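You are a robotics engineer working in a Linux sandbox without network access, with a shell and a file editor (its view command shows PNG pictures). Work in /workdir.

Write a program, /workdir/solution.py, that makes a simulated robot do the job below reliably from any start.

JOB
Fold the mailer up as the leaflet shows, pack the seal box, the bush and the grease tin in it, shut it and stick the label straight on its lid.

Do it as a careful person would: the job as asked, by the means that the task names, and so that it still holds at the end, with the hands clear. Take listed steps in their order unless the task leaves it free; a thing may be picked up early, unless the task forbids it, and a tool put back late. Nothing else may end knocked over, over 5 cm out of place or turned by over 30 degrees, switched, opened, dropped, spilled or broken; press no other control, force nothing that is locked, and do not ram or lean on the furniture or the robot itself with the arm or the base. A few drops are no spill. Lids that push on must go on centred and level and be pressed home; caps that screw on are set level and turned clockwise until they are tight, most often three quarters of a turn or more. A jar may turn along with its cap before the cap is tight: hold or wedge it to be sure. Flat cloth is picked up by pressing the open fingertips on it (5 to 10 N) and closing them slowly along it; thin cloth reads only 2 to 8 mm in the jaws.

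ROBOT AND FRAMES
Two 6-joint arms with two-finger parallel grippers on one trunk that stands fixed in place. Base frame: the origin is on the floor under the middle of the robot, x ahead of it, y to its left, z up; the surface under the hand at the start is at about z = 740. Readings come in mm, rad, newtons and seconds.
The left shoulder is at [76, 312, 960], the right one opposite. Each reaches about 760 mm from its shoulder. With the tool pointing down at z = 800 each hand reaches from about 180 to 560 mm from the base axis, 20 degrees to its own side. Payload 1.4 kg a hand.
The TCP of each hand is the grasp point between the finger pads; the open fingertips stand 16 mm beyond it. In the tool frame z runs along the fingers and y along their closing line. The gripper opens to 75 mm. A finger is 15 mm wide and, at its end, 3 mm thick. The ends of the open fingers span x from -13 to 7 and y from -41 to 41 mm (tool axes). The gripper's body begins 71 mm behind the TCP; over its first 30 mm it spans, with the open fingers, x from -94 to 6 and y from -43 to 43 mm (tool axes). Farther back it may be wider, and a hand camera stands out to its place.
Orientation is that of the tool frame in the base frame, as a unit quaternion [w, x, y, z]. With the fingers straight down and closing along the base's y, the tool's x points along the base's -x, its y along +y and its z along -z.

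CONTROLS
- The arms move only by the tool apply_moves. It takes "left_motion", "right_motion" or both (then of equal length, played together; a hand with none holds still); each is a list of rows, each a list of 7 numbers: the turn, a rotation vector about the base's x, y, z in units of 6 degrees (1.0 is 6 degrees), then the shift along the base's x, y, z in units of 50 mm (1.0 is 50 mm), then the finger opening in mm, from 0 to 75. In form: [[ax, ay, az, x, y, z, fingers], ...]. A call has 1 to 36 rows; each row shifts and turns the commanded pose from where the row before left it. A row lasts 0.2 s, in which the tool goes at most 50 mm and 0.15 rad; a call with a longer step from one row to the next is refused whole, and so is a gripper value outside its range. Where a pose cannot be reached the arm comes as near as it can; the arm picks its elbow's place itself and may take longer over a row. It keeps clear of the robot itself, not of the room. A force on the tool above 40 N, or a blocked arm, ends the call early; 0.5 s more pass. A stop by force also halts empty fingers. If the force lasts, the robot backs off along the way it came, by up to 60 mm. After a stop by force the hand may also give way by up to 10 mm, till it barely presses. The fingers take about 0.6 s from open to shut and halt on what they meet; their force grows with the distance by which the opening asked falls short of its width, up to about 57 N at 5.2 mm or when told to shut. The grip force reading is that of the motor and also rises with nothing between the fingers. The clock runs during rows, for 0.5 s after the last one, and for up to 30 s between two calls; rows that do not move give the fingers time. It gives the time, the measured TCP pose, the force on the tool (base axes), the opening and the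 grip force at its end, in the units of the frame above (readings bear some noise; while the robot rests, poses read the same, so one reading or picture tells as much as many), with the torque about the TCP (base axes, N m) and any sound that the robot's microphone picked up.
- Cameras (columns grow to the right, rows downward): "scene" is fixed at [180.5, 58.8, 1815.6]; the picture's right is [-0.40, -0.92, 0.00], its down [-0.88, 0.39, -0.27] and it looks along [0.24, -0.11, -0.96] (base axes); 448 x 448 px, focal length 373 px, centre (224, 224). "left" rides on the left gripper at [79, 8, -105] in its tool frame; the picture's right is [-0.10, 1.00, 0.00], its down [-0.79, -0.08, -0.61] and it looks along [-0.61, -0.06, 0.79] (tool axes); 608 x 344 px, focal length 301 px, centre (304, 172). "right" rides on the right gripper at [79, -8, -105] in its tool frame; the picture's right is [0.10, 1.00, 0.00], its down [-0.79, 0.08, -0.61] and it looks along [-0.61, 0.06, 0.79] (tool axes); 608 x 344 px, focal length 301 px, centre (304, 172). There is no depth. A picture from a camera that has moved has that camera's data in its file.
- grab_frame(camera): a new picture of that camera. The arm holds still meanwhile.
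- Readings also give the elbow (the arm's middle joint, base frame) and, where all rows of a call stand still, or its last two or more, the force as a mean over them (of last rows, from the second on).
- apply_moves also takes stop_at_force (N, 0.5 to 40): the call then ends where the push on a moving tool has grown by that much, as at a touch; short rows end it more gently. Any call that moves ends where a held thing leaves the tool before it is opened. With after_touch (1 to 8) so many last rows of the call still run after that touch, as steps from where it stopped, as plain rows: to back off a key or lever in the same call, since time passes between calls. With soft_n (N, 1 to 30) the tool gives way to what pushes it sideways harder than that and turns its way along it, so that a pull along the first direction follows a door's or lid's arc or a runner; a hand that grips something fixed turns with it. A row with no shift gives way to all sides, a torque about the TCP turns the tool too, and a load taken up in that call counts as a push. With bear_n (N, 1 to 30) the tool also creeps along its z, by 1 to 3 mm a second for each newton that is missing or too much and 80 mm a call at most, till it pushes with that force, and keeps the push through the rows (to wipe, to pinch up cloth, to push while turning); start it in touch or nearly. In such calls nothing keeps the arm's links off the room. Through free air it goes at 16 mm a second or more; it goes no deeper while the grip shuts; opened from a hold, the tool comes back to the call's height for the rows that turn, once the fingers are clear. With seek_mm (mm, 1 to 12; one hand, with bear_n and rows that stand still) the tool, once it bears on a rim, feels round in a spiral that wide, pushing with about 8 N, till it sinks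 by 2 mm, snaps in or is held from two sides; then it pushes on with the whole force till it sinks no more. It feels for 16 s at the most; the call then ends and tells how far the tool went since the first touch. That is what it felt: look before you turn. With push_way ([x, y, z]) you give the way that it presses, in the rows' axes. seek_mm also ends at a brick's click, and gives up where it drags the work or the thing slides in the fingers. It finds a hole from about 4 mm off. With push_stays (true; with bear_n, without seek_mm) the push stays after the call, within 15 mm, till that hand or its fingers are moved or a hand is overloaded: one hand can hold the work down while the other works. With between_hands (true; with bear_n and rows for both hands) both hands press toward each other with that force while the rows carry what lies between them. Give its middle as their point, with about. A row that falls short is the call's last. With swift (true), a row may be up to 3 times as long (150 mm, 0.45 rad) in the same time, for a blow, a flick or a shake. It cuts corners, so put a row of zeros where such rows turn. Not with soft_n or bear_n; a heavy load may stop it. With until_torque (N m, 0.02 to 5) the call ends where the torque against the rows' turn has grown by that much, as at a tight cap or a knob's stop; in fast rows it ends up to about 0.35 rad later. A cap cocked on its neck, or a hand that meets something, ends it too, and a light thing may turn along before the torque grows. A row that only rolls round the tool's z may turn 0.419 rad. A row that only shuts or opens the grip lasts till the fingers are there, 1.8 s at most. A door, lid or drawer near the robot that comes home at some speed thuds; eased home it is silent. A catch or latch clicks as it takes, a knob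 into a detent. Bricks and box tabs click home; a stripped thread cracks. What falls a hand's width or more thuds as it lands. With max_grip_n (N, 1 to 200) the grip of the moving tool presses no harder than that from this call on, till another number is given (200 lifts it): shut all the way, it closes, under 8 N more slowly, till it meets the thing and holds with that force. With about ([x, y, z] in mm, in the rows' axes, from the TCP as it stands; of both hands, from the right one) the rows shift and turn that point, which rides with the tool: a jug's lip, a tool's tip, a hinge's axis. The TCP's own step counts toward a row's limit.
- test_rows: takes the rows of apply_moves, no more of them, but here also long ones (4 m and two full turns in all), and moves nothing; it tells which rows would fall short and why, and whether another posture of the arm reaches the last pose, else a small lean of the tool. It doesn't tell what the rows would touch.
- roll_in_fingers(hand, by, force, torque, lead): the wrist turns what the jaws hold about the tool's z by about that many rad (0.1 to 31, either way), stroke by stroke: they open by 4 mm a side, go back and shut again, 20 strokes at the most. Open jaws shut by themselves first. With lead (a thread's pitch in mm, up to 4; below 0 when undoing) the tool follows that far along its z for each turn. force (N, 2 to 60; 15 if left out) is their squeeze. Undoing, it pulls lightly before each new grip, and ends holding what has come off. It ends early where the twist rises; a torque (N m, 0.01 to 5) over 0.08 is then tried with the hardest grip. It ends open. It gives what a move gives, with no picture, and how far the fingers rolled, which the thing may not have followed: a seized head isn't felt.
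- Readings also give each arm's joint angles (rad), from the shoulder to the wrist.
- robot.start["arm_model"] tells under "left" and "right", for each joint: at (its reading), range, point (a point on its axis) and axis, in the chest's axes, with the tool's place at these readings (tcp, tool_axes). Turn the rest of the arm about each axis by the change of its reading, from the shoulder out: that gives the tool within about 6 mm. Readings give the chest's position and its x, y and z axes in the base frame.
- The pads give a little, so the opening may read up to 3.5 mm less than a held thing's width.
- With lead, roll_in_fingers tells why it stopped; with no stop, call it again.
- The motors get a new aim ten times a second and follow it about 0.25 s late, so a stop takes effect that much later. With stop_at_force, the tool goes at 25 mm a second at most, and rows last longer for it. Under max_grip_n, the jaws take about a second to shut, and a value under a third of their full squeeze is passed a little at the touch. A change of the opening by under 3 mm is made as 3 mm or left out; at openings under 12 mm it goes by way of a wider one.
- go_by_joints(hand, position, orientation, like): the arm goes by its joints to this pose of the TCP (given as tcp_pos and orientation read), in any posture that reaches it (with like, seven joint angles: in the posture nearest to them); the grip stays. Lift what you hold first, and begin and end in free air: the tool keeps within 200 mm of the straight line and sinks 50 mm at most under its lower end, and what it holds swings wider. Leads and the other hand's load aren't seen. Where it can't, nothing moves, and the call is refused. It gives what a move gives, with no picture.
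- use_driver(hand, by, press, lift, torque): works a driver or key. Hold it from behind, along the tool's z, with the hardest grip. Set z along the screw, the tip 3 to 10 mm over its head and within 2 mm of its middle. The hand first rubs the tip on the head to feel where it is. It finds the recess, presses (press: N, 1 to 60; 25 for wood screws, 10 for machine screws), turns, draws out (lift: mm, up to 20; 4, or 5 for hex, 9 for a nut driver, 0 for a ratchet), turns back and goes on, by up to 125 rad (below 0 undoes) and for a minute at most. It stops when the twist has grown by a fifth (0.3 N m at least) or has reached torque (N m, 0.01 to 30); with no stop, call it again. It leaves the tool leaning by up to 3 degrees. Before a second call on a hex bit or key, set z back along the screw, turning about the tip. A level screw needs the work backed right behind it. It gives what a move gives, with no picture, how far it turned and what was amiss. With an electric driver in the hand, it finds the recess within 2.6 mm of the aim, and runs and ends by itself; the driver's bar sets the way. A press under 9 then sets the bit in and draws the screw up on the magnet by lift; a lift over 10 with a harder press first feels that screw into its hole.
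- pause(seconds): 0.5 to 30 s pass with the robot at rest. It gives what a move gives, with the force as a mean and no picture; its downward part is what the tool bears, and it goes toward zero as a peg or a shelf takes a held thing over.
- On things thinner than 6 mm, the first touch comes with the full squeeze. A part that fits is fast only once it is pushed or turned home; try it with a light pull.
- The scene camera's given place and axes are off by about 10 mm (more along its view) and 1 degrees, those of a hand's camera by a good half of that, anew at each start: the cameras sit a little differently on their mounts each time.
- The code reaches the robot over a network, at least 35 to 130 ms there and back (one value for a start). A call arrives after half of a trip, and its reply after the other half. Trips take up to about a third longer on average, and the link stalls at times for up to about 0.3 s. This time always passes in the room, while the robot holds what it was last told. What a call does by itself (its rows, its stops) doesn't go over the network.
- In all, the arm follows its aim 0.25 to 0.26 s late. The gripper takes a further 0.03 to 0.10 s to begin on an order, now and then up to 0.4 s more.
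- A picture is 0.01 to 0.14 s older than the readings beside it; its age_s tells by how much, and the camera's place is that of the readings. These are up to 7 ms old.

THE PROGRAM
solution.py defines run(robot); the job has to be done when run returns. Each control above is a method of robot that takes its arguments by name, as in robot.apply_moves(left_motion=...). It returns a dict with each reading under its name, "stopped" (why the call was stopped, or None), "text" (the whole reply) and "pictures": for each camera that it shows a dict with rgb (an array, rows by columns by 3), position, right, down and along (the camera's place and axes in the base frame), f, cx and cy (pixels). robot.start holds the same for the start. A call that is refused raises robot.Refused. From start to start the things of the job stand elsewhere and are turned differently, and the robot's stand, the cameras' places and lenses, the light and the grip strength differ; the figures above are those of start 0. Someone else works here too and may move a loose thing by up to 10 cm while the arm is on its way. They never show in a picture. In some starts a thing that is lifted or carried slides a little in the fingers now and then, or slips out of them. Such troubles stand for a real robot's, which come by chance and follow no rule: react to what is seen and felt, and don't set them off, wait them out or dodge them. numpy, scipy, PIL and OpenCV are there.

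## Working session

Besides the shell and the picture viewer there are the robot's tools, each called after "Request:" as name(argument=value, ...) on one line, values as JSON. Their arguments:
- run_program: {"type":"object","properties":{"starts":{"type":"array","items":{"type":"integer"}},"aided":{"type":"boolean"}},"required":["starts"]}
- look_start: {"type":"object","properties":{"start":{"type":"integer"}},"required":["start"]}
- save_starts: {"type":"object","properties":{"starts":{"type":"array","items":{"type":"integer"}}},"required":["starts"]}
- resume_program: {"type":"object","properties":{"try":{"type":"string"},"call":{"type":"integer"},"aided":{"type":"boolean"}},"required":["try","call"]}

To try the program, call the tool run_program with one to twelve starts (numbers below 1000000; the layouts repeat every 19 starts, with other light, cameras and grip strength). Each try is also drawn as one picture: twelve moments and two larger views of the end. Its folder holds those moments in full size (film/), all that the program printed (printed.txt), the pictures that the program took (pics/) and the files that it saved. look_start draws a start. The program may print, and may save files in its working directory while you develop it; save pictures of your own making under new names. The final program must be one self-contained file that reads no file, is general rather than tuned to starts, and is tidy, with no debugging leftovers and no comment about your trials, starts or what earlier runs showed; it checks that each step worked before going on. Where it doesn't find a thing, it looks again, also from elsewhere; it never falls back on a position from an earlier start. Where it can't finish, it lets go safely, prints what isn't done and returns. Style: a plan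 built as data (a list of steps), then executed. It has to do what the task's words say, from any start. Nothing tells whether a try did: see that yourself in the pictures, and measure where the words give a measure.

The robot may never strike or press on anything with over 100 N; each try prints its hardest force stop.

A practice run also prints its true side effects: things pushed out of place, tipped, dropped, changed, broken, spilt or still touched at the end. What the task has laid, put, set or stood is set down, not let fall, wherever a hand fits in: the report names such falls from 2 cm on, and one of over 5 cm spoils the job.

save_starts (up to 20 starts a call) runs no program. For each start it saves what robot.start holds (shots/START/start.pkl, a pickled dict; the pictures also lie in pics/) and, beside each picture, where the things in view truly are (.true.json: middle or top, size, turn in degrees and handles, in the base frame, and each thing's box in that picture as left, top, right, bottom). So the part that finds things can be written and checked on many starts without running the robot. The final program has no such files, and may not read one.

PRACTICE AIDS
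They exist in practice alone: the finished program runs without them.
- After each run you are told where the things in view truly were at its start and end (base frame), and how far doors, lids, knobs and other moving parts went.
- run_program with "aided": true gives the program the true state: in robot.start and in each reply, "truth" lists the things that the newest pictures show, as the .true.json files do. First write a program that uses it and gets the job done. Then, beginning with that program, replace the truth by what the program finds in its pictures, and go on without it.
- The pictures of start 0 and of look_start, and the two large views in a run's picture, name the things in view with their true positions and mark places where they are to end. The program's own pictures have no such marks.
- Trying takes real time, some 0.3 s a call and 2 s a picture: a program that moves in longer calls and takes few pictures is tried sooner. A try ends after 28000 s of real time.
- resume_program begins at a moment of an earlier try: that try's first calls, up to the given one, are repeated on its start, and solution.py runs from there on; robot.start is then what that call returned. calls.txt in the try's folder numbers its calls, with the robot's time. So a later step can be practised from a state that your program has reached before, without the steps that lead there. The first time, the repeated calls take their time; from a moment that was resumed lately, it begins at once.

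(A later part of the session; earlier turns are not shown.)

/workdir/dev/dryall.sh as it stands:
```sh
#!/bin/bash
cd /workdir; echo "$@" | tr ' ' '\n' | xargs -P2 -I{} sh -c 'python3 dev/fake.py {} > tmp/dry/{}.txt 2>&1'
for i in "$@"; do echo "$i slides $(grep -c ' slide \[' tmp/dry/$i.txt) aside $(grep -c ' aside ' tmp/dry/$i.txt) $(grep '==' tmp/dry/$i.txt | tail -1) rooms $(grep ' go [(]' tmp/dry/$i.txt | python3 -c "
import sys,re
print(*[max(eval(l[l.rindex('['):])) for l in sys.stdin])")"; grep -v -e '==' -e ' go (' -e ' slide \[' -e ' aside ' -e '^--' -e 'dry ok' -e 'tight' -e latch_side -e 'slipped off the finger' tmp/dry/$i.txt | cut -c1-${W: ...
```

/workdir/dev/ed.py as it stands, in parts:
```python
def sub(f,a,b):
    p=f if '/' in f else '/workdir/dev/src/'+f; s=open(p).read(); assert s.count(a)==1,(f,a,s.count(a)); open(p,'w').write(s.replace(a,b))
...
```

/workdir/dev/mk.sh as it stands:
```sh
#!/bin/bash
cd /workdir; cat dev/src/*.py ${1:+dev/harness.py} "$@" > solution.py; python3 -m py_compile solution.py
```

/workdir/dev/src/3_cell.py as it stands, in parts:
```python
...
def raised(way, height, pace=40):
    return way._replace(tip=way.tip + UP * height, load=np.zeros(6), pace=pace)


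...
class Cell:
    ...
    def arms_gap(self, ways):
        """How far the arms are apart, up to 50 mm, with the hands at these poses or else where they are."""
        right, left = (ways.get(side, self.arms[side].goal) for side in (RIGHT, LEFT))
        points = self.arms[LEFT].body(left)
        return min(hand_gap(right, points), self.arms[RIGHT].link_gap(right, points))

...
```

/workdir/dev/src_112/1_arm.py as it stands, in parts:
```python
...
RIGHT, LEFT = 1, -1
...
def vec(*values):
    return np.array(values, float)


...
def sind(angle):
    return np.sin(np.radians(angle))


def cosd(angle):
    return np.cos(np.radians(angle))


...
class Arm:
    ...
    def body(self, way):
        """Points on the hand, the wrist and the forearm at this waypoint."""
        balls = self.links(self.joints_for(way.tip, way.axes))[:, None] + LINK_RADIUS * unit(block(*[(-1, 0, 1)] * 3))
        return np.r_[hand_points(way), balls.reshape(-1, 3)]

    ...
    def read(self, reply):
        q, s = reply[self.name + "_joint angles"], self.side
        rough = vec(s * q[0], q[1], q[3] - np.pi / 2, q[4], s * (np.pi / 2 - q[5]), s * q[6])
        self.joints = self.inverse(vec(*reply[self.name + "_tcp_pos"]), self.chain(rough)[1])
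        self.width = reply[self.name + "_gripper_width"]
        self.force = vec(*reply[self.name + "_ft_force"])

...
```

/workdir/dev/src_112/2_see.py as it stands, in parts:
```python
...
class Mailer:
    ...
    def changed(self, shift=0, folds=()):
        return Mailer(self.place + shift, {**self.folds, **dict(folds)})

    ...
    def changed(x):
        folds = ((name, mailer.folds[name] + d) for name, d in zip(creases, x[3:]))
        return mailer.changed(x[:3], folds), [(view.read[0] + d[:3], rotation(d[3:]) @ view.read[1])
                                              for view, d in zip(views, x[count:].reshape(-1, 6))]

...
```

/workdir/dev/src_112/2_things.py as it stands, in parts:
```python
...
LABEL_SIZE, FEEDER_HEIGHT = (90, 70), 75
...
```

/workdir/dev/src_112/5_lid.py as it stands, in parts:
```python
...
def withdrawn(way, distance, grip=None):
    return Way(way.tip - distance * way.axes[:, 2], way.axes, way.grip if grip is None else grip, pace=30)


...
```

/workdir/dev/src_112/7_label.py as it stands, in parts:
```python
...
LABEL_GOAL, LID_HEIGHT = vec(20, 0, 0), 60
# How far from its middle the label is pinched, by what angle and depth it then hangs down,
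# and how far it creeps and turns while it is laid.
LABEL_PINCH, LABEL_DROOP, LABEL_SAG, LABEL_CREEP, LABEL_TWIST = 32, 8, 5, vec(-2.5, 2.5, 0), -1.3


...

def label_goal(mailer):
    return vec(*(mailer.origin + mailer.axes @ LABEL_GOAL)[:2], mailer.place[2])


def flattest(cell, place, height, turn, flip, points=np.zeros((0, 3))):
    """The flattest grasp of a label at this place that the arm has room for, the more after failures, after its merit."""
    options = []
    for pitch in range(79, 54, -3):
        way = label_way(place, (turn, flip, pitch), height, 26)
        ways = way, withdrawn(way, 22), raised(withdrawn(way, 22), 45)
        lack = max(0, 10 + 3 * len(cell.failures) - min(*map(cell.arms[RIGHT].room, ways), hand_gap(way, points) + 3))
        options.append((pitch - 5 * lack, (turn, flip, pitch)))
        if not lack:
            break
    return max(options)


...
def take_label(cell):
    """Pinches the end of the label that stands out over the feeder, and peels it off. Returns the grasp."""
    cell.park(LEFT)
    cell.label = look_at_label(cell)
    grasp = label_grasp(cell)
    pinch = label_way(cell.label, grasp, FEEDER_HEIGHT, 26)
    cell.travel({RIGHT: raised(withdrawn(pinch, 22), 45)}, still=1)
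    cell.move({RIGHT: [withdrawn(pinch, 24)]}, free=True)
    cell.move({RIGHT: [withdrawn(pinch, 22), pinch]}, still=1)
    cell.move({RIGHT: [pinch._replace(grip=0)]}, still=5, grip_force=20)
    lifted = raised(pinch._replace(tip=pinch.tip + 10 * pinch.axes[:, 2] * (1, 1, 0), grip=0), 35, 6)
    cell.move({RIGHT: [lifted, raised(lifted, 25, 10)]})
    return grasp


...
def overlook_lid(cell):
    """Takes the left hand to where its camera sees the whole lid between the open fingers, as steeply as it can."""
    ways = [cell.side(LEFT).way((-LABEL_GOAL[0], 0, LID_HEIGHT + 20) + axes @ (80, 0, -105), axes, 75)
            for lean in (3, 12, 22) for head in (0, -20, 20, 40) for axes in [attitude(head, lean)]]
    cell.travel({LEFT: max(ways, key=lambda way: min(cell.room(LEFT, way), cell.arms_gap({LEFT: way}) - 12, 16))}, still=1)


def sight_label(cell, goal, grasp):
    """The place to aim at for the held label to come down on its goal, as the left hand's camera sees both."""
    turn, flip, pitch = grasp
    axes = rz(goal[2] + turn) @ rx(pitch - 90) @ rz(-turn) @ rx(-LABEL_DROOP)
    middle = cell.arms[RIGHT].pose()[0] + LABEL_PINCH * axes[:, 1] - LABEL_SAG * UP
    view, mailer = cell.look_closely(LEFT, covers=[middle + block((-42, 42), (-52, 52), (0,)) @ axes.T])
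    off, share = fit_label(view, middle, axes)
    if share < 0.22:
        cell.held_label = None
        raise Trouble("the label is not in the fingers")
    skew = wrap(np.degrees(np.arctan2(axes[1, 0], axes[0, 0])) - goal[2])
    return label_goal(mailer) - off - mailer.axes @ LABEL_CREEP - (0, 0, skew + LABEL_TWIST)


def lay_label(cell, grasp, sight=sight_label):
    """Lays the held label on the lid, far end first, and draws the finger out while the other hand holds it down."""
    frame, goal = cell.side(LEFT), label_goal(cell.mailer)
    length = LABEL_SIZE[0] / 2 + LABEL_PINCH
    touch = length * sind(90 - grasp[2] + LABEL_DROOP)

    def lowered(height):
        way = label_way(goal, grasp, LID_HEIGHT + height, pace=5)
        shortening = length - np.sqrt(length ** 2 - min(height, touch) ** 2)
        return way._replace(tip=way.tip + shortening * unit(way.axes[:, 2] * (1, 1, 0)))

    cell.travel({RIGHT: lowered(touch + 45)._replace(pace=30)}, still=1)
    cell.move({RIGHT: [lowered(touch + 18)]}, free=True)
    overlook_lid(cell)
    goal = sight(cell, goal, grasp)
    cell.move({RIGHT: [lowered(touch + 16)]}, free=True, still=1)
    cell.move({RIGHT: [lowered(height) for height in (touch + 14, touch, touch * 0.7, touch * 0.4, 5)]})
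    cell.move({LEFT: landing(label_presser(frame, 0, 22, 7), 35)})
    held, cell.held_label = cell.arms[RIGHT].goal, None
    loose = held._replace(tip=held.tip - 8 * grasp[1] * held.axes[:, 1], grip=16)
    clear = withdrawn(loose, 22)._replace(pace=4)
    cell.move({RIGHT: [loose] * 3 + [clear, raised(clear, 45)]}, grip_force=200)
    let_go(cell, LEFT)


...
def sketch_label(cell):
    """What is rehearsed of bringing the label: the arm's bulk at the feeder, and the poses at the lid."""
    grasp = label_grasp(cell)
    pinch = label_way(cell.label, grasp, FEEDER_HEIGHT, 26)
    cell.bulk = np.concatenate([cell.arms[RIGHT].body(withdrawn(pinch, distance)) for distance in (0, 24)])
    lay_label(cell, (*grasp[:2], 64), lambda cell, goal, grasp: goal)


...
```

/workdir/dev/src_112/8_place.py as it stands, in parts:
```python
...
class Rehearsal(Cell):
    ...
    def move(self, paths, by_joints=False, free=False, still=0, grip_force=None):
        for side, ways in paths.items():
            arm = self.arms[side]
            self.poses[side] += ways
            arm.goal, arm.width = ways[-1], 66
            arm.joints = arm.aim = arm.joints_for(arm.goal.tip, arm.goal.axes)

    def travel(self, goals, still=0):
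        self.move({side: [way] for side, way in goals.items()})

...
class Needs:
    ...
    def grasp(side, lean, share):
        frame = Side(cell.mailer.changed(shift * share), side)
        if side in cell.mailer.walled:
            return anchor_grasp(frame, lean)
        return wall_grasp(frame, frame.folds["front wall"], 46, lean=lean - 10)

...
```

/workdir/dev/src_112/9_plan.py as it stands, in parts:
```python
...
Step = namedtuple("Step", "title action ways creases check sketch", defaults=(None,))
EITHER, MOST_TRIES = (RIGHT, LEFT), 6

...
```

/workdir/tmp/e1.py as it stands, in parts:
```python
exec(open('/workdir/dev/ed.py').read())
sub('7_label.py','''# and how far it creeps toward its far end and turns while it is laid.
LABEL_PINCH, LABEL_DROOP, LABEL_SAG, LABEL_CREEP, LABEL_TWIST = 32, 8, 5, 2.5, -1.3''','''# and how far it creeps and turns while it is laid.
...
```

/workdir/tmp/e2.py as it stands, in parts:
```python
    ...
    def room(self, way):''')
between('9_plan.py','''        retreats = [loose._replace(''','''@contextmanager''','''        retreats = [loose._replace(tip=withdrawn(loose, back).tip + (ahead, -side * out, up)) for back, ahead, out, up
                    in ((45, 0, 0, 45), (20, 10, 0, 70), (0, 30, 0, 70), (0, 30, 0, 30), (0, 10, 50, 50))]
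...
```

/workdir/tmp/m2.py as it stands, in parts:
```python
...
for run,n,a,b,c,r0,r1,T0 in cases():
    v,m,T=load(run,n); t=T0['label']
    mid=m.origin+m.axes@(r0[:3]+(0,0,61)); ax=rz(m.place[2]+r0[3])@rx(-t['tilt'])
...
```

```bash
cd /workdir; sed -i "s/    v,m,T=load(run,n); t=T0\['label'\]/    v,m,T=load(run,n); t=T0['label']; m=m.changed(folds={'lid':91.5,'tuck flap':88,'back wall':90,'front wall':90})/" tmp/m2.py; python3 tmp/m2.py | grep -v '^104'
```

```text
107 57 126 [ 1.  1. -0. 10.  0.  0. 70.] [ 1.  1. -0.  9.  1.  0. 70.] [-207.   67.  120.]
107 59 195 [ 2. -1. -0.  8. -0. -0. 75.] [ 5. -3. -4.  7. -0.  0. 77.] [-154.  131.  162.]
107 62 221 [ 1.  1. -0.  9. -0.  0. 69.] [ 6. -2. -5.  8. -1.  1. 70.] [-164.  138.  130.]
107 63 245 [ -1.   4.  -0. -13.  -0.  -2.  70.] [-2.  1.  2. -9. -5. -0. 80.] [-176.    6.  201.]
107 64 211 [ 2.  0. -0.  8. -0.  0. 72.] [ 4. -1. -2.  7. -1.  1. 73.] [-123.  117.  194.]
107 65 211 [ 3.  2. -0. 12.  0.  7. 72.] [10. -5. -7. 10.  1.  8. 75.] [-151.  169.  111.]
107 68 211 [-2.  1.  0. -0. -0. -0. 75.] [-3.  0.  2. -0. -1. -1. 73.] [-202.  -12.  171.]
107 69 143 [ 1.  2. -0.  5. -0. -1. 72.] [ 2.  1. -1.  5.  0. -2. 72.] [-154.   80.  205.]
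107 70 192 [ 3.  0. -0.  5. -0.  0. 75.] [ 4. -0. -3.  4.  0.  1. 75.] [-121.  110.  191.]
107 75 116 [-1.  0. -0.  7. -0. -0. 77.] [ 2.  0. -5.  6. -1.  0. 78.] [-158.   49.  209.]
107 77 253 [-0.  1. -0.  7. -0.  1. 77.] [ 3. -1. -4.  6. -0.  1. 77.] [-163.  130.  167.]
112 100 149 [-1.  1. -0.  7. -0.  0. 72.] [ 1.  1. -1.  6.  0.  0. 72.] [-224.   76.  133.]
112 101 131 [ -2.   3.  -0. -11.  -0.  -2.  77.] [-1.  1. -0. -8. -5. -0. 80.] [-160.    7.  203.]
112 108 101 [-1.  1. -0.  4. -0. -0. 77.] [ 1.  1. -4.  2. -0. -0. 77.] [-145.   54.  203.]
112 111 149 [ 2.  1.  0. -0. -0.  4. 47.] [ -2.  -1.   2. -10.  -6.  -0.  75.] [-153.  -57.  198.]
112 112 115 [ -2.   5.  -0. -14.  -0.  -3.  72.] [ -2.   2.   0. -11.  -6.  -0.  78.] [-159.    2.  192.]
112 94 148 [-1. -0. -0.  8.  0. -1. 75.] [ 2. -1. -4.  7.  0. -1. 75.] [-162.   56.  204.]
112 95 145 [ 1.  1. -0.  9.  0. -0. 70.] [ 1.  1. -0.  9.  0. -0. 70.] [-216.   79.  125.]
112 96 259 [ 2. -1. -0. 10. -0. -0. 75.] [ 9. -5. -6.  9.  0.  0. 77.] [-183.  140.  135.]
112 97 301 [ 1.  0. -0. 11.  0. -0. 70.] [ 6. -3. -4. 10.  0.  0. 73.] [-173.  142.  116.]
112 98 274 [ 2.  0. -0.  9.  0.  0. 70.] [ 3. -1. -1.  8.  0.  0. 70.] [-166.  144.  122.]
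112 99 116 [ 1.  1. -0.  4.  0. -0. 75.] [ 2.  1. -1.  4.  0. -0. 77.] [-183.   60.  161.]
[[6.5 1.4 0.  8.2 0.7 2.1 8.1]
 [3.2 2.  2.2 7.5 2.8 6.7 7.4]] [[-1.4  1.3  0.   2.3 -0.1 -0.2 72.1]
 [ 1.3  0.  -1.8  2.5 -1.  -0.8 74.1]]
```

```bash
cd /workdir; python3 - <<'E'
exec(open('dev/ed.py').read())
sub('7_label.py','''# How far from its middle the label is pinched, by what angle and depth it then hangs down,
# and how far it creeps and turns while it is laid.
LABEL_PINCH, LABEL_DROOP, LABEL_SAG, LABEL_CREEP, LABEL_TWIST = 32, 8, 5, vec(-2.5, 2.5, 0), -1.3
''','''SHUT = {"front wall": 90, "back wall": 90, "lid": 91, "tuck flap": 88}
# How far from its middle the label is pinched, by what angle and depth it then hangs down, and its turn as it is laid.
LABEL_PINCH, LABEL_DROOP, LABEL_SAG, LABEL_TWIST = 32, 8, 5, -0.8
''')
sub('7_label.py',' - mailer.axes @ LABEL_CREEP','')
sub('7_label.py','''cell.arms_gap({LEFT: way}) - 12, 16))}, still=1)
''','''cell.arms_gap({LEFT: way}) - 12, 16))}, still=1)
    cell.mailer = cell.mailer.changed(folds=SHUT)
''')
E
dev/tc.sh 112 112 711 719 | cut -c1-150;  dev/tc.sh 112 112 740 748 | cut -c1-150;  dev/tc.sh 112 112 769 777 | cut -c1-150; grep '!! 7[1-8]' runs/112_start112/log.txt | cut -c1-200
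```

```text
711 travel:11 R at 383 -136 163 err 0 -1 0 F 0 0 0 w 75 g 0
713 travel:11 R at 417 -172 129 err 1 1 0 F -1 0 -2 w 26 g 0
714 take_label:7 R at 418 -174 85 err 0 0 0 F 3 1 0 w 26 g 0
715 take_label:8 R at 398 -164 75 err -1 -1 0 F 0 -1 0 w 26 g 0
716 take_label:9 R at 398 -163 76 err -1 1 1 F -1 0 1 w 0 g 6
717 take_label:11 R at 390 -159 135 err -1 0 0 F -1 -1 0 w 0 g 6
718 travel:11 R at 19 -22 188 err -1 0 1 F 0 -1 -1 w 0 g 5
719 travel:11 R at 15 -28 135 err -1 0 2 F 0 0 -1 w 0 g 6
740 travel:11 R at 391 -141 163 err 1 -1 0 F 0 0 0 w 75 g 0
742 travel:11 R at 417 -173 129 err 0 1 -1 F -3 -1 1 w 26 g 0
743 take_label:7 R at 419 -176 86 err 0 -1 0 F 1 0 0 w 26 g 0
744 take_label:8 R at 400 -165 75 err 1 0 0 F -1 -1 0 w 26 g 0
745 take_label:9 R at 399 -164 76 err 0 0 1 F 1 0 1 w 0 g 14
746 take_label:11 R at 392 -160 135 err 0 -1 0 F 1 0 0 w 0 g 14
747 travel:11 R at 22 -21 192 err 2 1 0 F -1 1 1 w 0 g 14
748 travel:11 R at 14 -28 137 err -1 -1 -1 F -1 1 -2 w 0 g 14
769 travel:11 R at 390 -140 163 err 0 0 0 F 0 0 0 w 75 g 0
771 travel:11 R at 416 -177 125 err 0 -1 -1 F 0 1 0 w 26 g 0
772 take_label:7 R at 418 -178 82 err 0 0 0 F 2 1 -2 w 26 g 0
773 take_label:8 R at 400 -165 75 err 0 -1 0 F -1 1 0 w 26 g 0
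774 take_label:9 R at 398 -164 81 err -1 0 6 F 0 0 1 w 0 g 37
775 take_label:11 R at 392 -158 136 err 0 0 1 F 0 1 0 w 0 g 38
776 travel:11 R at 41 -16 183 err 2 2 2 F -1 0 0 w 0 g 37
777 travel:11 R at 15 -24 142 err 1 1 1 F 1 1 -1 w 0 g 38
```

```bash
cd /workdir; for d in runs/10[478]_* runs/112_*; do g=$(grep -E 'take_label:(9|8)<' $d/trace.txt | grep ' w 0 ' | sed -E 's/.*err (\S+ \S+ \S+).* g ([0-9]+).*/[\1 g\2]/' | tr '\n' ' '); n=$(grep -c 'not in the fingers' $d/log.txt); [ -n "$g" ] && echo -n "${d:5:3}/${d:14} $g miss=$n; "; done
```

```text
104/23 [-1 1 3 g59]  miss=0; 104/28 [0 3 6 g11]  miss=0; 104/30 [1 1 2 g15]  miss=0; 104/34 [0 0 3 g16]  miss=0; 104/35 [0 3 8 g9]  miss=0; 104/36 [6 -11 -2 g59]  miss=0; 104/39 [0 4 7 g47]  miss=0; 104/46 [-6 5 7 g29]  miss=0; 104/51 [0 1 4 g55]  miss=0; 107/57 [0 2 3 g7]  miss=0; 107/59 [-1 2 5 g34]  miss=0; 107/62 [0 1 5 g29]  miss=0; 107/64 [-1 4 6 g25]  miss=0; 107/65 [-1 2 4 g53]  miss=0; 107/68 [0 -1 3 g11]  miss=0; 107/69 [-3 1 4 g23]  miss=0; 107/70 [1 -2 1 g27]  miss=0; 107/75 [-2 0 7 g31]  miss=0; 107/77 [-1 3 8 g15]  miss=0; 112/100 [0 0 4 g22]  miss=0; 112/101 [-2 3 9 g58]  miss=0; 112/108 [0 -1 3 g58]  miss=0; 112/111 [1 3 9 g8]  miss=0; 112/112 [-1 1 1 g6] [0 0 1 g14] [-1 0 6 g37]  miss=2; 112/94 [0 2 5 g24]  miss=0; 112/95 [-1 2 3 g10]  miss=0; 112/96 [0 4 9 g19]  miss=0; 112/97 [-2 4 4 g51]  miss=0; 112/98 [0 1 4 g53]  miss=0; 112/99 [-3 2 2 g37]  miss=0; 
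```

```bash
cd /workdir; python3 - <<'E'
exec(open('dev/ed.py').read())
sub('7_label.py','''def label_goal(mailer):''','''def off_label(way, turn, more=0):
    """This pinch drawn back till the fingers, turned as they are, are clear of the label's end."""
    return withdrawn(way, (LABEL_SIZE[0] / 2 - LABEL_PINCH + 7 * abs(sind(turn))) / cosd(turn) + 8 + more)


def label_goal(mailer):''')
sub('7_label.py','''ways = way, withdrawn(way, 22), raised(withdrawn(way, 22), 45)''','''ways = way, off_label(way, turn), raised(off_label(way, turn), 45)''')
sub('7_label.py','''    cell.travel({RIGHT: raised(withdrawn(pinch, 22), 45)}, still=1)
    cell.move({RIGHT: [withdrawn(pinch, 24)]}, free=True)
    cell.move({RIGHT: [withdrawn(pinch, 22), pinch]}, still=1)
''','''    cell.travel({RIGHT: raised(off_label(pinch, grasp[0]), 45)}, still=1)
    cell.move({RIGHT: [off_label(pinch, grasp[0], 2)]}, free=True)
    cell.move({RIGHT: [off_label(pinch, grasp[0]), pinch]}, still=1)
''')
sub('7_label.py','''clear = withdrawn(loose, 22)._replace(pace=4)''','''clear = off_label(loose, grasp[0])._replace(pace=4)''')
sub('7_label.py','''[cell.arms[RIGHT].body(withdrawn(pinch, distance)) for distance in (0, 24)]''','''[cell.arms[RIGHT].body(way) for way in (pinch, off_label(pinch, grasp[0], 2))]''')
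sub('9_plan.py','(RIGHT, LEFT), 6','(RIGHT, LEFT), 8')
E
grep -n "LABEL_SIZE" dev/src/2_things.py | head -2; for d in runs/112_*; do echo "$d $(grep -E 'FAILED' $d/log.txt | sed -E 's/.*t=[0-9]+ //; s/ FAILED//; s/the //' | tr '\n' ';') $(tail -3 $d/log.txt | grep -o 't=[0-9]*' | tail -1)"; done; cat dev/src/8_place.py
```

```text
13:LABEL_SIZE, FEEDER_HEIGHT = (90, 70), 75
110:    half = vec(*LABEL_SIZE[::-1], 0) / 2
runs/112_start100 shut lid; t=1528
runs/112_start101 bend front wall up;bend front wall up;bend front wall further; t=1700
runs/112_start102 roll right inner wall in;roll right inner wall in;roll right inner wall in;roll right inner wall in;roll right inner wall in;roll right inner wall in; t=1464
runs/112_start108 bend front wall further; t=1584
runs/112_start111 bend front wall up;bend front wall up;shut lid; t=1593
runs/112_start112 lay label on the lid;lay label on the lid; t=1588
runs/112_start94 bend front wall up;pack grease tin; t=1568
runs/112_start95 bend front wall up;pack bush; t=1604
runs/112_start96 bend front wall up;bend front wall further; t=1550
runs/112_start97  t=1468
runs/112_start98 bend front wall further;roll right inner wall in;shut lid; t=1705
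runs/112_start99 bend front wall up;bend front wall further;pack bush; t=1391


# ---------------------------------------------------------------- making room

USUAL_PLACE, SLIDE_COST = vec(430, -20, -92), 25
PLACES = block(np.arange(294, 511, 12), np.arange(-130, 201, 15), np.arange(-114, -65, 6))


class Rehearsal(Cell):
    """A stand-in for the cell that notes the hands' poses instead of moving them."""

    def __init__(self, cell, mailer):
        vars(self).update(vars(cell), arms=deepcopy(cell.arms), mailer=mailer, parts={}, clicked=False)
        self.poses, self.bulk = defaultdict(list), np.zeros((0, 3))
        self.home()
        self.poses.clear()

    def move(self, paths, by_joints=False, free=False, still=0, grip_force=None):
        for side, ways in paths.items():
            arm = self.arms[side]
            self.poses[side] += ways
            arm.goal, arm.width = ways[-1], 66
            arm.joints = arm.aim = arm.joints_for(arm.goal.tip, arm.goal.axes)

    def travel(self, goals, still=0):
        self.move({side: [way] for side, way in goals.items()})

    def aim(self, side, creases=()):
        return self.side(side)

    def watch(self, folds, ranges=None):
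        return self.mailer.changed(folds={name: angle + 2.5 for name, angle in folds.items()})

    def grips(self, side, name):
        return True

    def clamps(self, side, excess):
        return False


def placed(places, points):
    """Points given in the mailer's frame, for each of these places of it."""
    turns = Rotation.from_rotvec(np.outer(places[:, 2], UP), degrees=True).as_matrix()
    return points @ turns.transpose(0, 2, 1) + (places * (1, 1, 0) + TABLE * UP)[:, None], turns


def thinned(points, axis):
    """Of the points in each 8 mm column along this axis, the one that is least along it."""
    points = points[np.argsort(points[:, axis])]
    columns = np.round(np.delete(points, axis, 1) / 8) @ (1, 1000)
    return points[np.unique(columns, return_index=True)[1]]


class Needs:
    """What a step asks of the mailer's place: the hands' poses, and the space that the arms and the card take."""

    def __init__(self, cell, action, arguments, mailer):
        stand_in = Rehearsal(cell, mailer)
        action(stand_in, *arguments)
        self.arguments, self.poses = arguments, {}
        self.bulk = thinned(stand_in.bulk, 2)
        for side, ways in stand_in.poses.items():
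            arm, axes = cell.arms[side], np.array([way.axes for way in ways])
            tcps = np.array([way.tip for way in ways]) - axes @ TIP
            joints = np.array([arm.joints_for(way.tip, way.axes) for way in ways])
            wound = joints + [arm.wind_up(angles, way.load) for angles, way in zip(joints, ways)]
            self.poses[side] = ((tcps - mailer.origin) @ mailer.axes, mailer.axes.T @ axes,
                                np.array([joints, wound]) - arm.inverse(tcps, axes))
        hands = np.concatenate([hand_points(way) for ways in stand_in.poses.values() for way in ways])
        told = np.concatenate([hand_points(cell.arms[side].told(way))
                               for side, ways in stand_in.poses.items() for way in ways] + [hands])
        hands, told, card = ((points - mailer.origin) @ mailer.axes for points in (hands, told, mailer.surface(7)))
        low = thinned(np.r_[hands, card], 2)
        self.space = np.r_[low[norm(low[:, :2] / (150, 100)) > 1], thinned(told[(told[:, 2] > 36) & (told[:, 1] < -90)], 1)]
        self.feet = thinned(np.r_[hands[hands[:, 2] < 5], block((-91, 91), (-75, 54), (0,))], 2)
        self.everywhere = self.rooms(cell, PLACES)

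    def rooms(self, cell, places):
        """For each place, how many mm or hundredths of a rad the step has to spare there."""
        rooms = cell.table.behind_edge(placed(places, self.feet)[0]).min(1)
        for side, (tcps, axes, offsets) in self.poses.items():
            tcps, turns = placed(places, tcps)
            joints = cell.arms[side].inverse(tcps, turns[:, None] @ axes)[:, None] + offsets
            rooms = np.minimum(rooms, 100 * joint_margin(joints).min((1, 2)))
        for point in self.bulk[self.bulk[:, 2] < TABLE + LID_HEIGHT + 30]:
            (x, y), c, s = (point - places).T[:2], cosd(places[:, 2]), sind(places[:, 2])
            beside = np.maximum(abs(x * c + y * s) - 93, abs(y * c - x * s) - 57)
            rooms = np.minimum(rooms, beside.clip(min=point[2] - TABLE - LID_HEIGHT))
        near = rooms > -8
        if near.any():
            rooms[near] = np.minimum(rooms[near], cell.table.gap(placed(places[near], self.space)[0]) - 4)
        return rooms


def rehearse(cell, plan):
    """Works out what each step needs, and the room that it has at each place on the table."""
    mailer = Mailer(USUAL_PLACE)
    for step in plan:
        cell.needs[step.title] = [Needs(cell, step.sketch or step.action, arguments, mailer) for arguments in step.ways]
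        mailer = mailer.changed(folds=step.creases)


def schedule(cell, steps, slides):
    """For each of these steps, the mailer's place and the way to do it, with much room and few slides in all.

    The more `slides` have just been made, the less another is worth; so is a way that has failed near that place.
    """
    here = cell.mailer.place
    places, low = np.r_[[here], PLACES], (cell.mailer.surface(14) - cell.mailer.origin) @ cell.mailer.axes
    rooms = [np.array([np.r_[needs.rooms(cell, places[:1]), needs.everywhere - 2] for needs in cell.needs[step.title]])
             for step in steps]
    for arguments, place in cell.failures:
        room, near = rooms[0][steps[0].ways.index(arguments)], norm((places - place) * (1, 1, 4)) < 35
        room[near] = room[near].clip(max=25) - 7
    totals = [np.zeros(len(places))]
    for room in rooms[::-1]:
        room = room.max(0)
        totals.insert(0, (26 - room).clip(0) ** 2 / 12 + 30 * (6 - room).clip(0) - 0.02 * room
                      + np.minimum(totals[0], totals[0].min() + SLIDE_COST))
    totals[0][1:] += SLIDE_COST * 2 ** slides + 0.05 * norm((PLACES - here) * (1, 1, 4))
    for _ in range(60):
        best = np.argmin(totals[0])
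        gaps = cell.table.gap(placed(np.linspace(here, places[best], 8), low)[0])
        if gaps.min() >= min(gaps[0] - 3, 8):
            break
        totals[0][best] += 1000
    chosen = []
    for step, room, total in zip(steps, rooms, totals):
        if total[best] > total.min() + SLIDE_COST:
            best = np.argmin(total + 0.05 * norm((places - places[best]) * (1, 1, 4)))
        chosen.append((places[best], cell.needs[step.title][np.argmax(room[:, best].clip(max=25))]))
    return chosen


def slide_by_wall(cell, shift):
    """Carries the mailer along the table by a finished side wall, or else by the front wall, as far as an arm reaches.

    Returns how far.
    """
    def grasp(side, lean, share):
        frame = Side(cell.mailer.changed(shift * share), side)
        if side in cell.mailer.walled:
            return anchor_grasp(frame, lean)
        return wall_grasp(frame, frame.folds["front wall"], 46, lean=lean - 10)

    def above(way):
        return withdrawn(raised(way, 40), 25)

    def merit(side, lean, share):
        ends = [grasp(side, lean, k) for k in (0, share)]
        room = cell.room(side, *ends, *map(above, ends))
        return min(room, 12) + 0.03 * room + 5 * share + 0.1 * lean + (side in cell.mailer.walled) - 20 * (room < 4)

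    side, lean, share = max(product(NAME, (50, 36, 22), (0.3, 0.6, 1)), key=lambda choice: merit(*choice))
    if merit(side, lean, share) < 10:
        return slide_by_pressing(cell, shift)
    start, end = grasp(side, lean, 0), grasp(side, lean, share)
    cell.park(-side)
    cell.travel({side: above(start)})
    cell.move({side: [start]})
    cell.move({side: [start._replace(grip=0)]}, still=5, grip_force=25 if side in cell.mailer.walled else 15)
    cell.move({side: [end._replace(grip=0)]}, still=1)
    cell.move({side: [end] * 3 + [above(end)]}, grip_force=200)
    return shift * share


def slide_by_pressing(cell, shift):
    """Drags the mailer along the table under the fingertips of both hands, as far as they reach. Returns about how far."""
    mailer = cell.mailer
    card = mailer.surface(10)
    if mailer.folds["lid"] > 70:
        spots, card = [(72, 0, LID_HEIGHT)], card[:0]
    else:
        spots = [(u, v, CARD) for u, v in ((140, 20), (140, -15), (50, 10), (20, 10))]
        if mailer.folds["back wall"] < 4:
            spots.append((70, 165, CARD))
        card = card[card[:, 2] > TABLE + 8]

    def presser(side, share, spot, head, lean):
        return Side(mailer.changed(shift * share), side).way(spot + UP * 7 * sind(lean), attitude(head, lean), 40,
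                                                             force=-8 * UP, pace=12)

    def options(side, share):
        for pose in product(spots, (0, -30, 30, -60), (5, 24, 42)):
            start, end = presser(side, 0, *pose), presser(side, share, *pose)
            room = min(cell.room(side, start, end, raised(start, 60), raised(end, 60)), 2 * hand_gap(start, card),
                       8 + 0.5 * cell.arms[side].link_gap(start, card))
            yield min(room, 11) + 0.1 * min(room, 25) + 0.02 * pose[0][0], share, pose

    def merit(pair):
        right, left = (presser(side, 0, *option[2]) for side, option in zip(NAME, pair))
        return pair[0][0] + pair[1][0] + 6 * pair[0][1] + min(hand_gap(right, hand_points(left)), 30)

    pair = max((pair for share in (0.4, 1) for pair in product(*(sorted(options(side, share))[-8:] for side in NAME))), key=merit)
    paths = {side: [presser(side, share * k, *pose) for k in (0, 0.3, 0.6, 0.85, 1, 1)] for side, (_, share, pose) in zip(NAME, pair)}
    drags = {side: 3 * unit(path[-1].tip - path[0].tip) for side, path in paths.items()}
    cell.home()
    cell.travel({side: raised(path[0], 60) for side, path in paths.items()})
    cell.move({side: landing(path[0]) for side, path in paths.items()})
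    for k in range(1, 6):
        cell.move({side: [path[k]._replace(load=path[k].load + np.r_[drags[side], 0, 0, 0])] for side, path in paths.items()})
        for side, arm in cell.arms.items():
            drag = drags[side] + 0.2 * arm.shortfall() * (1, 1, 0)
            drags[side] = unit(drag) * min(norm(drag), 9)
    cell.move({side: path[-1:] for side, path in paths.items()})
    let_go(cell, RIGHT, LEFT)
    return shift * pair[0][1] * 0.85


def slide(cell, place):
    by_wall = cell.mailer.folds["front wall"] > 50 and cell.mailer.folds["lid"] < 70
    cell.look(shift=(slide_by_wall if by_wall else slide_by_pressing)(cell, place - cell.mailer.place))


def make_room(cell, steps):
    """Clears the parts away and slides the mailer till the first of these steps can be done. Returns its arguments."""
    slides = 0
    for _ in range(12):
        chosen = schedule(cell, steps, slides)
        place, needs = chosen[0]
        card = (cell.mailer.surface(14) - cell.mailer.origin) @ cell.mailer.axes
        swept = np.concatenate([*placed(np.linspace(cell.mailer.place, place, 6), card)[0]]
                               + [placed(spot[None], later.space)[0][0] for spot, later in chosen])
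        cell.keep_clear = thinned(swept[swept[:, 2] < TABLE + 28], 2)
        in_the_way = [name for name, spot in cell.parts.items()
                      if distance_to(part_rim(name, spot), cell.keep_clear).min() < 16]
        if in_the_way and steps[0].action is not pack:
            move_aside(cell, in_the_way[0])
        elif (place != cell.mailer.place).any():
            slide(cell, place)
            slides += 1
        else:
            cell.home()
            return needs.arguments
    raise Trouble("the mailer does not go where there is room for the step")
```

```bash
cd /workdir; dev/mk.sh dev/x9.py; OMP_NUM_THREADS=1 FAST=1 N=4 dev/dryall.sh 6 11 13 14 16 17 18 0 2>&1 | cut -c1-160 | tail -50
```

```text
6 slides 6 aside 5 == call 564 t=1096 press the label on straight ok rooms 41 16 25 31 31 16 36 24 27 28 36 56 23 31 95 82 83 24 36 30 34 45 25
11 slides 4 aside 3 == call 527 t=1047 press the label on straight ok rooms 31 16 28 29 29 26 23 40 34 18 21 55 29 55 95 95 77 21 36 29 35 32 25
13 slides 8 aside 3 == call 571 t=1100 press the label on straight ok rooms 2 4 6 29 28 25 21 38 26 26 23 29 25 53 75 75 70 26 36 29 34 35 27
14 slides 4 aside 3 == call 525 t=1029 press the label on straight ok rooms 51 36 33 25 26 21 50 36 39 26 36 45 34 64 95 95 71 27 41 34 35 33 28
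16 slides 4 aside 2 == call 515 t=1012 press the label on straight ok rooms 21 43 21 26 27 21 48 30 21 24 24 29 50 67 93 95 63 22 23 36 31 40 28
17 slides 7 aside 3 == call 555 t=1087 press the label on straight ok rooms 26 21 26 30 30 16 36 34 42 25 25 24 35 60 79 79 75 26 41 32 35 42 29
18 slides 6 aside 3 == call 544 t=1063 press the label on straight ok rooms 21 26 24 30 30 21 41 29 43 26 31 49 26 57 95 95 77 19 36 28 35 32 29
0 slides 5 aside 3 == call 533 t=1044 press the label on straight ok rooms 21 26 31 25 26 16 38 36 38 21 32 45 36 66 95 95 70 26 36 36 34 35 26
```

```bash
cd /workdir; cp -r dev/src dev/src_114; dev/mk.sh dev/x9.py; df -h . | tail -1
```

```text
/dev/vda        252G   24G   58G  29% /
```

Request:
run_program(starts=[117,120,121,122,123,124,125,126,127,128,129,131], aided=true)

```text
start 117: the program ran to its end; ended at 1666 s after 837 calls; force stops 0; side effects: none; picture: runs/114_start117/film.png
truly, at the start (base frame, mm): mailer middle [245.0, 94.0, 741.0], turned -115.0 degrees; seal box middle [281.0, 374.0, 748.0], turned 87.0 degrees; mailer inside top [248.0, 93.0, 743.0], turned -115.0 degrees; bush middle [366.0, 400.0, 749.0], turned -15.0 degrees; grease tin middle [502.0, 329.0, 749.0], turned 42.0 degrees; label middle [472.0, -247.0, 815.0], turned -105.0 degrees; mailer right back ear middle [272.0, -41.0, 741.0], turned to 0.0 degrees (shut 90.0, open 0.0); mailer back wall middle [320.0, 59.0, 741.0], turned to -0.0 degrees (shut 90.0, open 0.0); mailer right outer wall middle [193.0, -15.0, 741.0], turned to -0.0 degrees (shut 90.0, open 0.0); mailer left inner wall middle [324.0, 262.0, 741.0], turned to 0.0 degrees (shut 90.0, open 0.0); mailer right wall top middle [179.0, -44.0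, 741.0], turned to 0.0 degrees (shut 90.0, open 0.0); mailer right lid wing middle [352.0, -68.0, 741.0], turned to 0.0 degrees (shut 90.0, open 0.0); mailer lid middle [394.0, 24.0, 741.0], turned to -0.0 degrees (shut 90.0, open 0.0); mailer left wall top middle [310.0, 233.0, 741.0], turned to 0.0 degrees (shut 90.0, open 0.0); mailer right inner wall middle [165.0, -74.0, 741.0], turned to 0.0 degrees (shut 90.0, open 0.0); mailer front wall middle [169.0, 130.0, 741.0], turned to 0.0 degrees (shut 90.0, open 0.0)
truly, at the end (base frame, mm): label middle [443.0, 97.0, 800.0], turned -73.0 degrees; mailer left wall top middle [411.0, 196.0, 801.0], turned to 82.1 degrees (shut 90.0, open 0.0); mailer left outer wall middle [410.0, 199.0, 771.0], turned to 89.6 degrees (shut 90.0, open 0.0); mailer left inner wall middle [413.0, 192.0, 772.0], turned to 97.1 degrees (shut 90.0, open 0.0); mailer left lid wing middle [415.0, 187.0, 777.0], turned to 92.6 degrees (shut 90.0, open 0.0); label feeder middle [509.0, -257.0, 777.0], turned -105.0 degrees; mailer lid middle [438.0, 112.0, 798.0], turned to 91.5 degrees (shut 90.0, open 0.0); mailer front wall middle [385.0, 96.0, 771.0], turned to 89.4 degrees (shut 90.0, open 0.0); mailer tuck flap middle [388.0, 97.0, 770.0], turned to 88.1 degrees (shut 90.0, open 0.0); mailer back wall middle [488.0, 127.0, 771.0], turned to 91.0 degrees (shut 90.0, open 0.0); mailer right wall top middle [463.0, 28.0, 801.0], turned to 81.1 degrees (shut 90.0, open 0.0); mailer right inner wall middle [462.0, 31.0, 773.0], turned to 98.1 degrees (shut 90.0, open 0.0); mailer right outer wall middle [464.0, 25.0, 771.0], turned to 89.6 degrees (shut 90.0, open 0.0)
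truly, parts that move: mailer right back ear turns from 90 (shut) to 0 (open) degrees: 0 at the start, -6.4 to 172 on the way, 89.5 at the end; mailer back wall turns from 90 (shut) to 0 (open) degrees: -0 at the start, -0 to 138.9 on the way, 91 at the end; mailer right outer wall turns from 90 (shut) to 0 (open) degrees: -0 at the start, -0 to 90.6 on the way, 89.6 at the end; mailer left inner wall turns from 90 (shut) to 0 (open) degrees: 0 at the start, 0 to 108.7 on the way, 97.1 at the end; mailer right wall top turns from 90 (shut) to 0 (open) degrees: 0 at the start, -0.1 to 94.6 on the way, 81.1 at the end; mailer right lid wing turns from 90 (shut) to 0 (open) degrees: 0 at the start, -1.6 to 157.4 on the way, 91.4 at the end; mailer lid turns from 90 (shut) to 0 (open) degrees: -0 at the start, -38.3 to 91.5 on the way, 91.5 at the end; mailer left wall top turns from 90 (shut) to 0 (open) degrees: 0 at the start, -0.2 to 98.1 on the way, 82.1 at the end

start 120: the program ran to its end; ended at 1559 s after 807 calls; force stops 0; side effects: none; picture: runs/114_start120/film.png
truly, at the start (base frame, mm): mailer middle [253.0, -95.0, 741.0], turned -60.0 degrees; seal box middle [448.0, 298.0, 748.0], turned 79.0 degrees; mailer inside top [257.0, -93.0, 743.0], turned -60.0 degrees; bush middle [199.0, 301.0, 749.0], turned -67.0 degrees; grease tin middle [327.0, 217.0, 749.0], turned -26.0 degrees; label middle [356.0, -367.0, 815.0], turned -59.0 degrees; mailer right outer wall middle [313.0, -199.0, 741.0], turned to -0.0 degrees (shut 90.0, open 0.0); mailer back wall middle [326.0, -53.0, 741.0], turned to -0.0 degrees (shut 90.0, open 0.0); mailer right back ear middle [380.0, -151.0, 741.0], turned to 0.0 degrees (shut 90.0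, open 0.0); mailer right wall top middle [329.0, -228.0, 741.0], turned to 0.0 degrees (shut 90.0, open 0.0); mailer front wall middle [181.0, -136.0, 741.0], turned to 0.0 degrees (shut 90.0, open 0.0); mailer right front ear middle [237.0, -232.0, 741.0], turned to -0.0 degrees (shut 90.0, open 0.0); mailer right inner wall middle [345.0, -256.0, 741.0], turned to 0.0 degrees (shut 90.0, open 0.0); mailer right lid wing middle [447.0, -100.0, 741.0], turned to 0.0 degrees (shut 90.0, open 0.0); mailer lid middle [397.0, -13.0, 741.0], turned to -0.0 degrees (shut 90.0, open 0.0); mailer left back ear middle [270.0, 43.0, 741.0], turned to 0.0 degrees (shut 90.0, open 0.0)
truly, at the end (base frame, mm): label middle [465.0, 83.0, 800.0], turned -78.0 degrees; label feeder middle [388.0, -348.0, 777.0], turned -60.0 degrees; mailer left wall top middle [446.0, 185.0, 801.0], turned to 82.7 degrees (shut 90.0, open 0.0); mailer left outer wall middle [445.0, 189.0, 771.0], turned to 89.6 degrees (shut 90.0, open 0.0); mailer left inner wall middle [447.0, 182.0, 772.0], turned to 96.6 degrees (shut 90.0, open 0.0); mailer left lid wing middle [449.0, 176.0, 777.0], turned to 95.3 degrees (shut 90.0, open 0.0); mailer lid middle [464.0, 100.0, 798.0], turned to 91.5 degrees (shut 90.0, open 0.0); mailer front wall middle [410.0, 89.0, 771.0], turned to 89.4 degrees (shut 90.0, open 0.0); mailer tuck flap middle [413.0, 89.0, 770.0], turned to 88.1 degrees (shut 90.0, open 0.0); mailer back wall middle [516.0, 110.0, 771.0], turned to 91.0 degrees (shut 90.0, open 0.0); mailer right wall top middle [481.0, 14.0, 801.0], turned to 79.1 degrees (shut 90.0, open 0.0); mailer right lid wing middle [480.0, 23.0, 777.0], turned to 92.1 degrees (shut 90.0, open 0.0); mailer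 right inner wall middle [480.0, 17.0, 773.0], turned to 100.0 degrees (shut 90.0, open 0.0); mailer right outer wall middle [481.0, 10.0, 771.0], turned to 89.6 degrees (shut 90.0, open 0.0)
truly, parts that move: mailer right outer wall turns from 90 (shut) to 0 (open) degrees: -0 at the start, -0 to 90.7 on the way, 89.6 at the end; mailer back wall turns from 90 (shut) to 0 (open) degrees: -0 at the start, -0 to 138.8 on the way, 91 at the end; mailer right back ear turns from 90 (shut) to 0 (open) degrees: 0 at the start, -6.3 to 172 on the way, 89.6 at the end; mailer right wall top turns from 90 (shut) to 0 (open) degrees: 0 at the start, -0.2 to 90.4 on the way, 79.1 at the end; mailer front wall turns from 90 (shut) to 0 (open) degrees: 0 at the start, 0 to 119 on the way, 89.4 at the end; mailer right front ear turns from 90 (shut) to 0 (open) degrees: -0 at the start, -0 to 163.6 on the way, 89.6 at the end; mailer right inner wall turns from 90 (shut) to 0 (open) degrees: 0 at the start, 0 to 109.3 on the way, 100 at the end; mailer right lid wing turns from 90 (shut) to 0 (open) degrees: 0 at the start, -1.1 to 157.3 on the way, 92.1 at the end

start 121: the program ran to its end; ended at 1605 s after 821 calls; force stops 0; side effects: none; picture: runs/114_start121/film.png
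truly, at the start (base frame, mm): mailer middle [326.0, 69.0, 741.0], turned -79.0 degrees; seal box middle [505.0, 410.0, 748.0], turned -81.0 degrees; mailer inside top [329.0, 70.0, 743.0], turned -79.0 degrees; bush middle [534.0, 494.0, 749.0], turned 18.0 degrees; grease tin middle [247.0, 401.0, 749.0], turned -107.0 degrees; label middle [462.0, -152.0, 815.0], turned -78.0 degrees; mailer front wall middle [244.0, 52.0, 741.0], turned to 0.0 degrees (shut 90.0, open 0.0); mailer right front ear middle [267.0, -56.0, 741.0], turned to -0.0 degrees (shut 90.0, open 0.0); mailer left inner wall middle [289.0, 251.0, 741.0], turned to 0.0 degrees (shut 90.0, open 0.0); mailer right outer wall middle [350.0, -49.0, 741.0], turned to -0.0 degrees (shut 90.0, open 0.0); mailer left wall top middle [295.0, 219.0, 741.0], turned to 0.0 degrees (shut 90.0, open 0.0); mailer left front ear middle [223.0, 161.0, 741.0], turned to -0.0 degrees (shut 90.0, open 0.0); mailer right wall top middle [356.0, -81.0, 741.0], turned to 0.0 degrees (shut 90.0, open 0.0); mailer back wall middle [408.0, 86.0, 741.0], turned to -0.0 degrees (shut 90.0, open 0.0); mailer left outer wall middle [302.0, 187.0, 741.0], turned to -0.0 degrees (shut 90.0, open 0.0); mailer right back ear middle [428.0, -24.0, 741.0], turned to 0.0 degrees (shut 90.0, open 0.0)
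truly, at the end (base frame, mm): label middle [427.0, 100.0, 800.0], turned -75.0 degrees; mailer left wall top middle [400.0, 204.0, 801.0], turned to 82.0 degrees (shut 90.0, open 0.0); mailer left outer wall middle [399.0, 207.0, 771.0], turned to 89.6 degrees (shut 90.0, open 0.0); mailer left inner wall middle [401.0, 200.0, 772.0], turned to 97.2 degrees (shut 90.0, open 0.0); mailer left lid wing middle [404.0, 194.0, 777.0], turned to 94.1 degrees (shut 90.0, open 0.0); mailer lid middle [422.0, 119.0, 798.0], turned to 91.5 degrees (shut 90.0, open 0.0); mailer front wall middle [369.0, 105.0, 771.0], turned to 89.4 degrees (shut 90.0, open 0.0); mailer tuck flap middle [372.0, 106.0, 770.0], turned to 88.1 degrees (shut 90.0, open 0.0); mailer back wall middle [474.0, 132.0, 771.0], turned to 91.0 degrees (shut 90.0, open 0.0); label feeder middle [500.0, -144.0, 777.0], turned -78.0 degrees; mailer right wall top middle [443.0, 34.0, 801.0], turned to 80.8 degrees (shut 90.0, open 0.0); mailer right inner wall middle [442.0, 37.0, 773.0], turned to 98.5 degrees (shut 90.0, open 0.0); mailer right outer wall middle [444.0, 30.0, 771.0], turned to 89.6 degrees (shut 90.0, open 0.0)
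truly, parts that move: mailer front wall turns from 90 (shut) to 0 (open) degrees: 0 at the start, 0 to 123.1 on the way, 89.4 at the end; mailer right front ear turns from 90 (shut) to 0 (open) degrees: -0 at the start, -0 to 161.7 on the way, 89.5 at the end; mailer left inner wall turns from 90 (shut) to 0 (open) degrees: 0 at the start, 0 to 106 on the way, 97.2 at the end; mailer right outer wall turns from 90 (shut) to 0 (open) degrees: -0 at the start, -0.6 to 90.9 on the way, 89.6 at the end; mailer left wall top turns from 90 (shut) to 0 (open) degrees: 0 at the start, -0.1 to 98.1 on the way, 82 at the end; mailer left front ear turns from 90 (shut) to 0 (open) degrees: -0 at the start, -0 to 167.2 on the way, 89.5 at the end; mailer right wall top turns from 90 (shut) to 0 (open) degrees: 0 at the start, -0.3 to 91.8 on the way, 80.8 at the end; mailer back wall turns from 90 (shut) to 0 (open) degrees: -0 at the start, -0 to 138.8 on the way, 91 at the end

start 122: the program ran to its end; ended at 1597 s after 799 calls; force stops 0; side effects: none; picture: runs/114_start122/film.png
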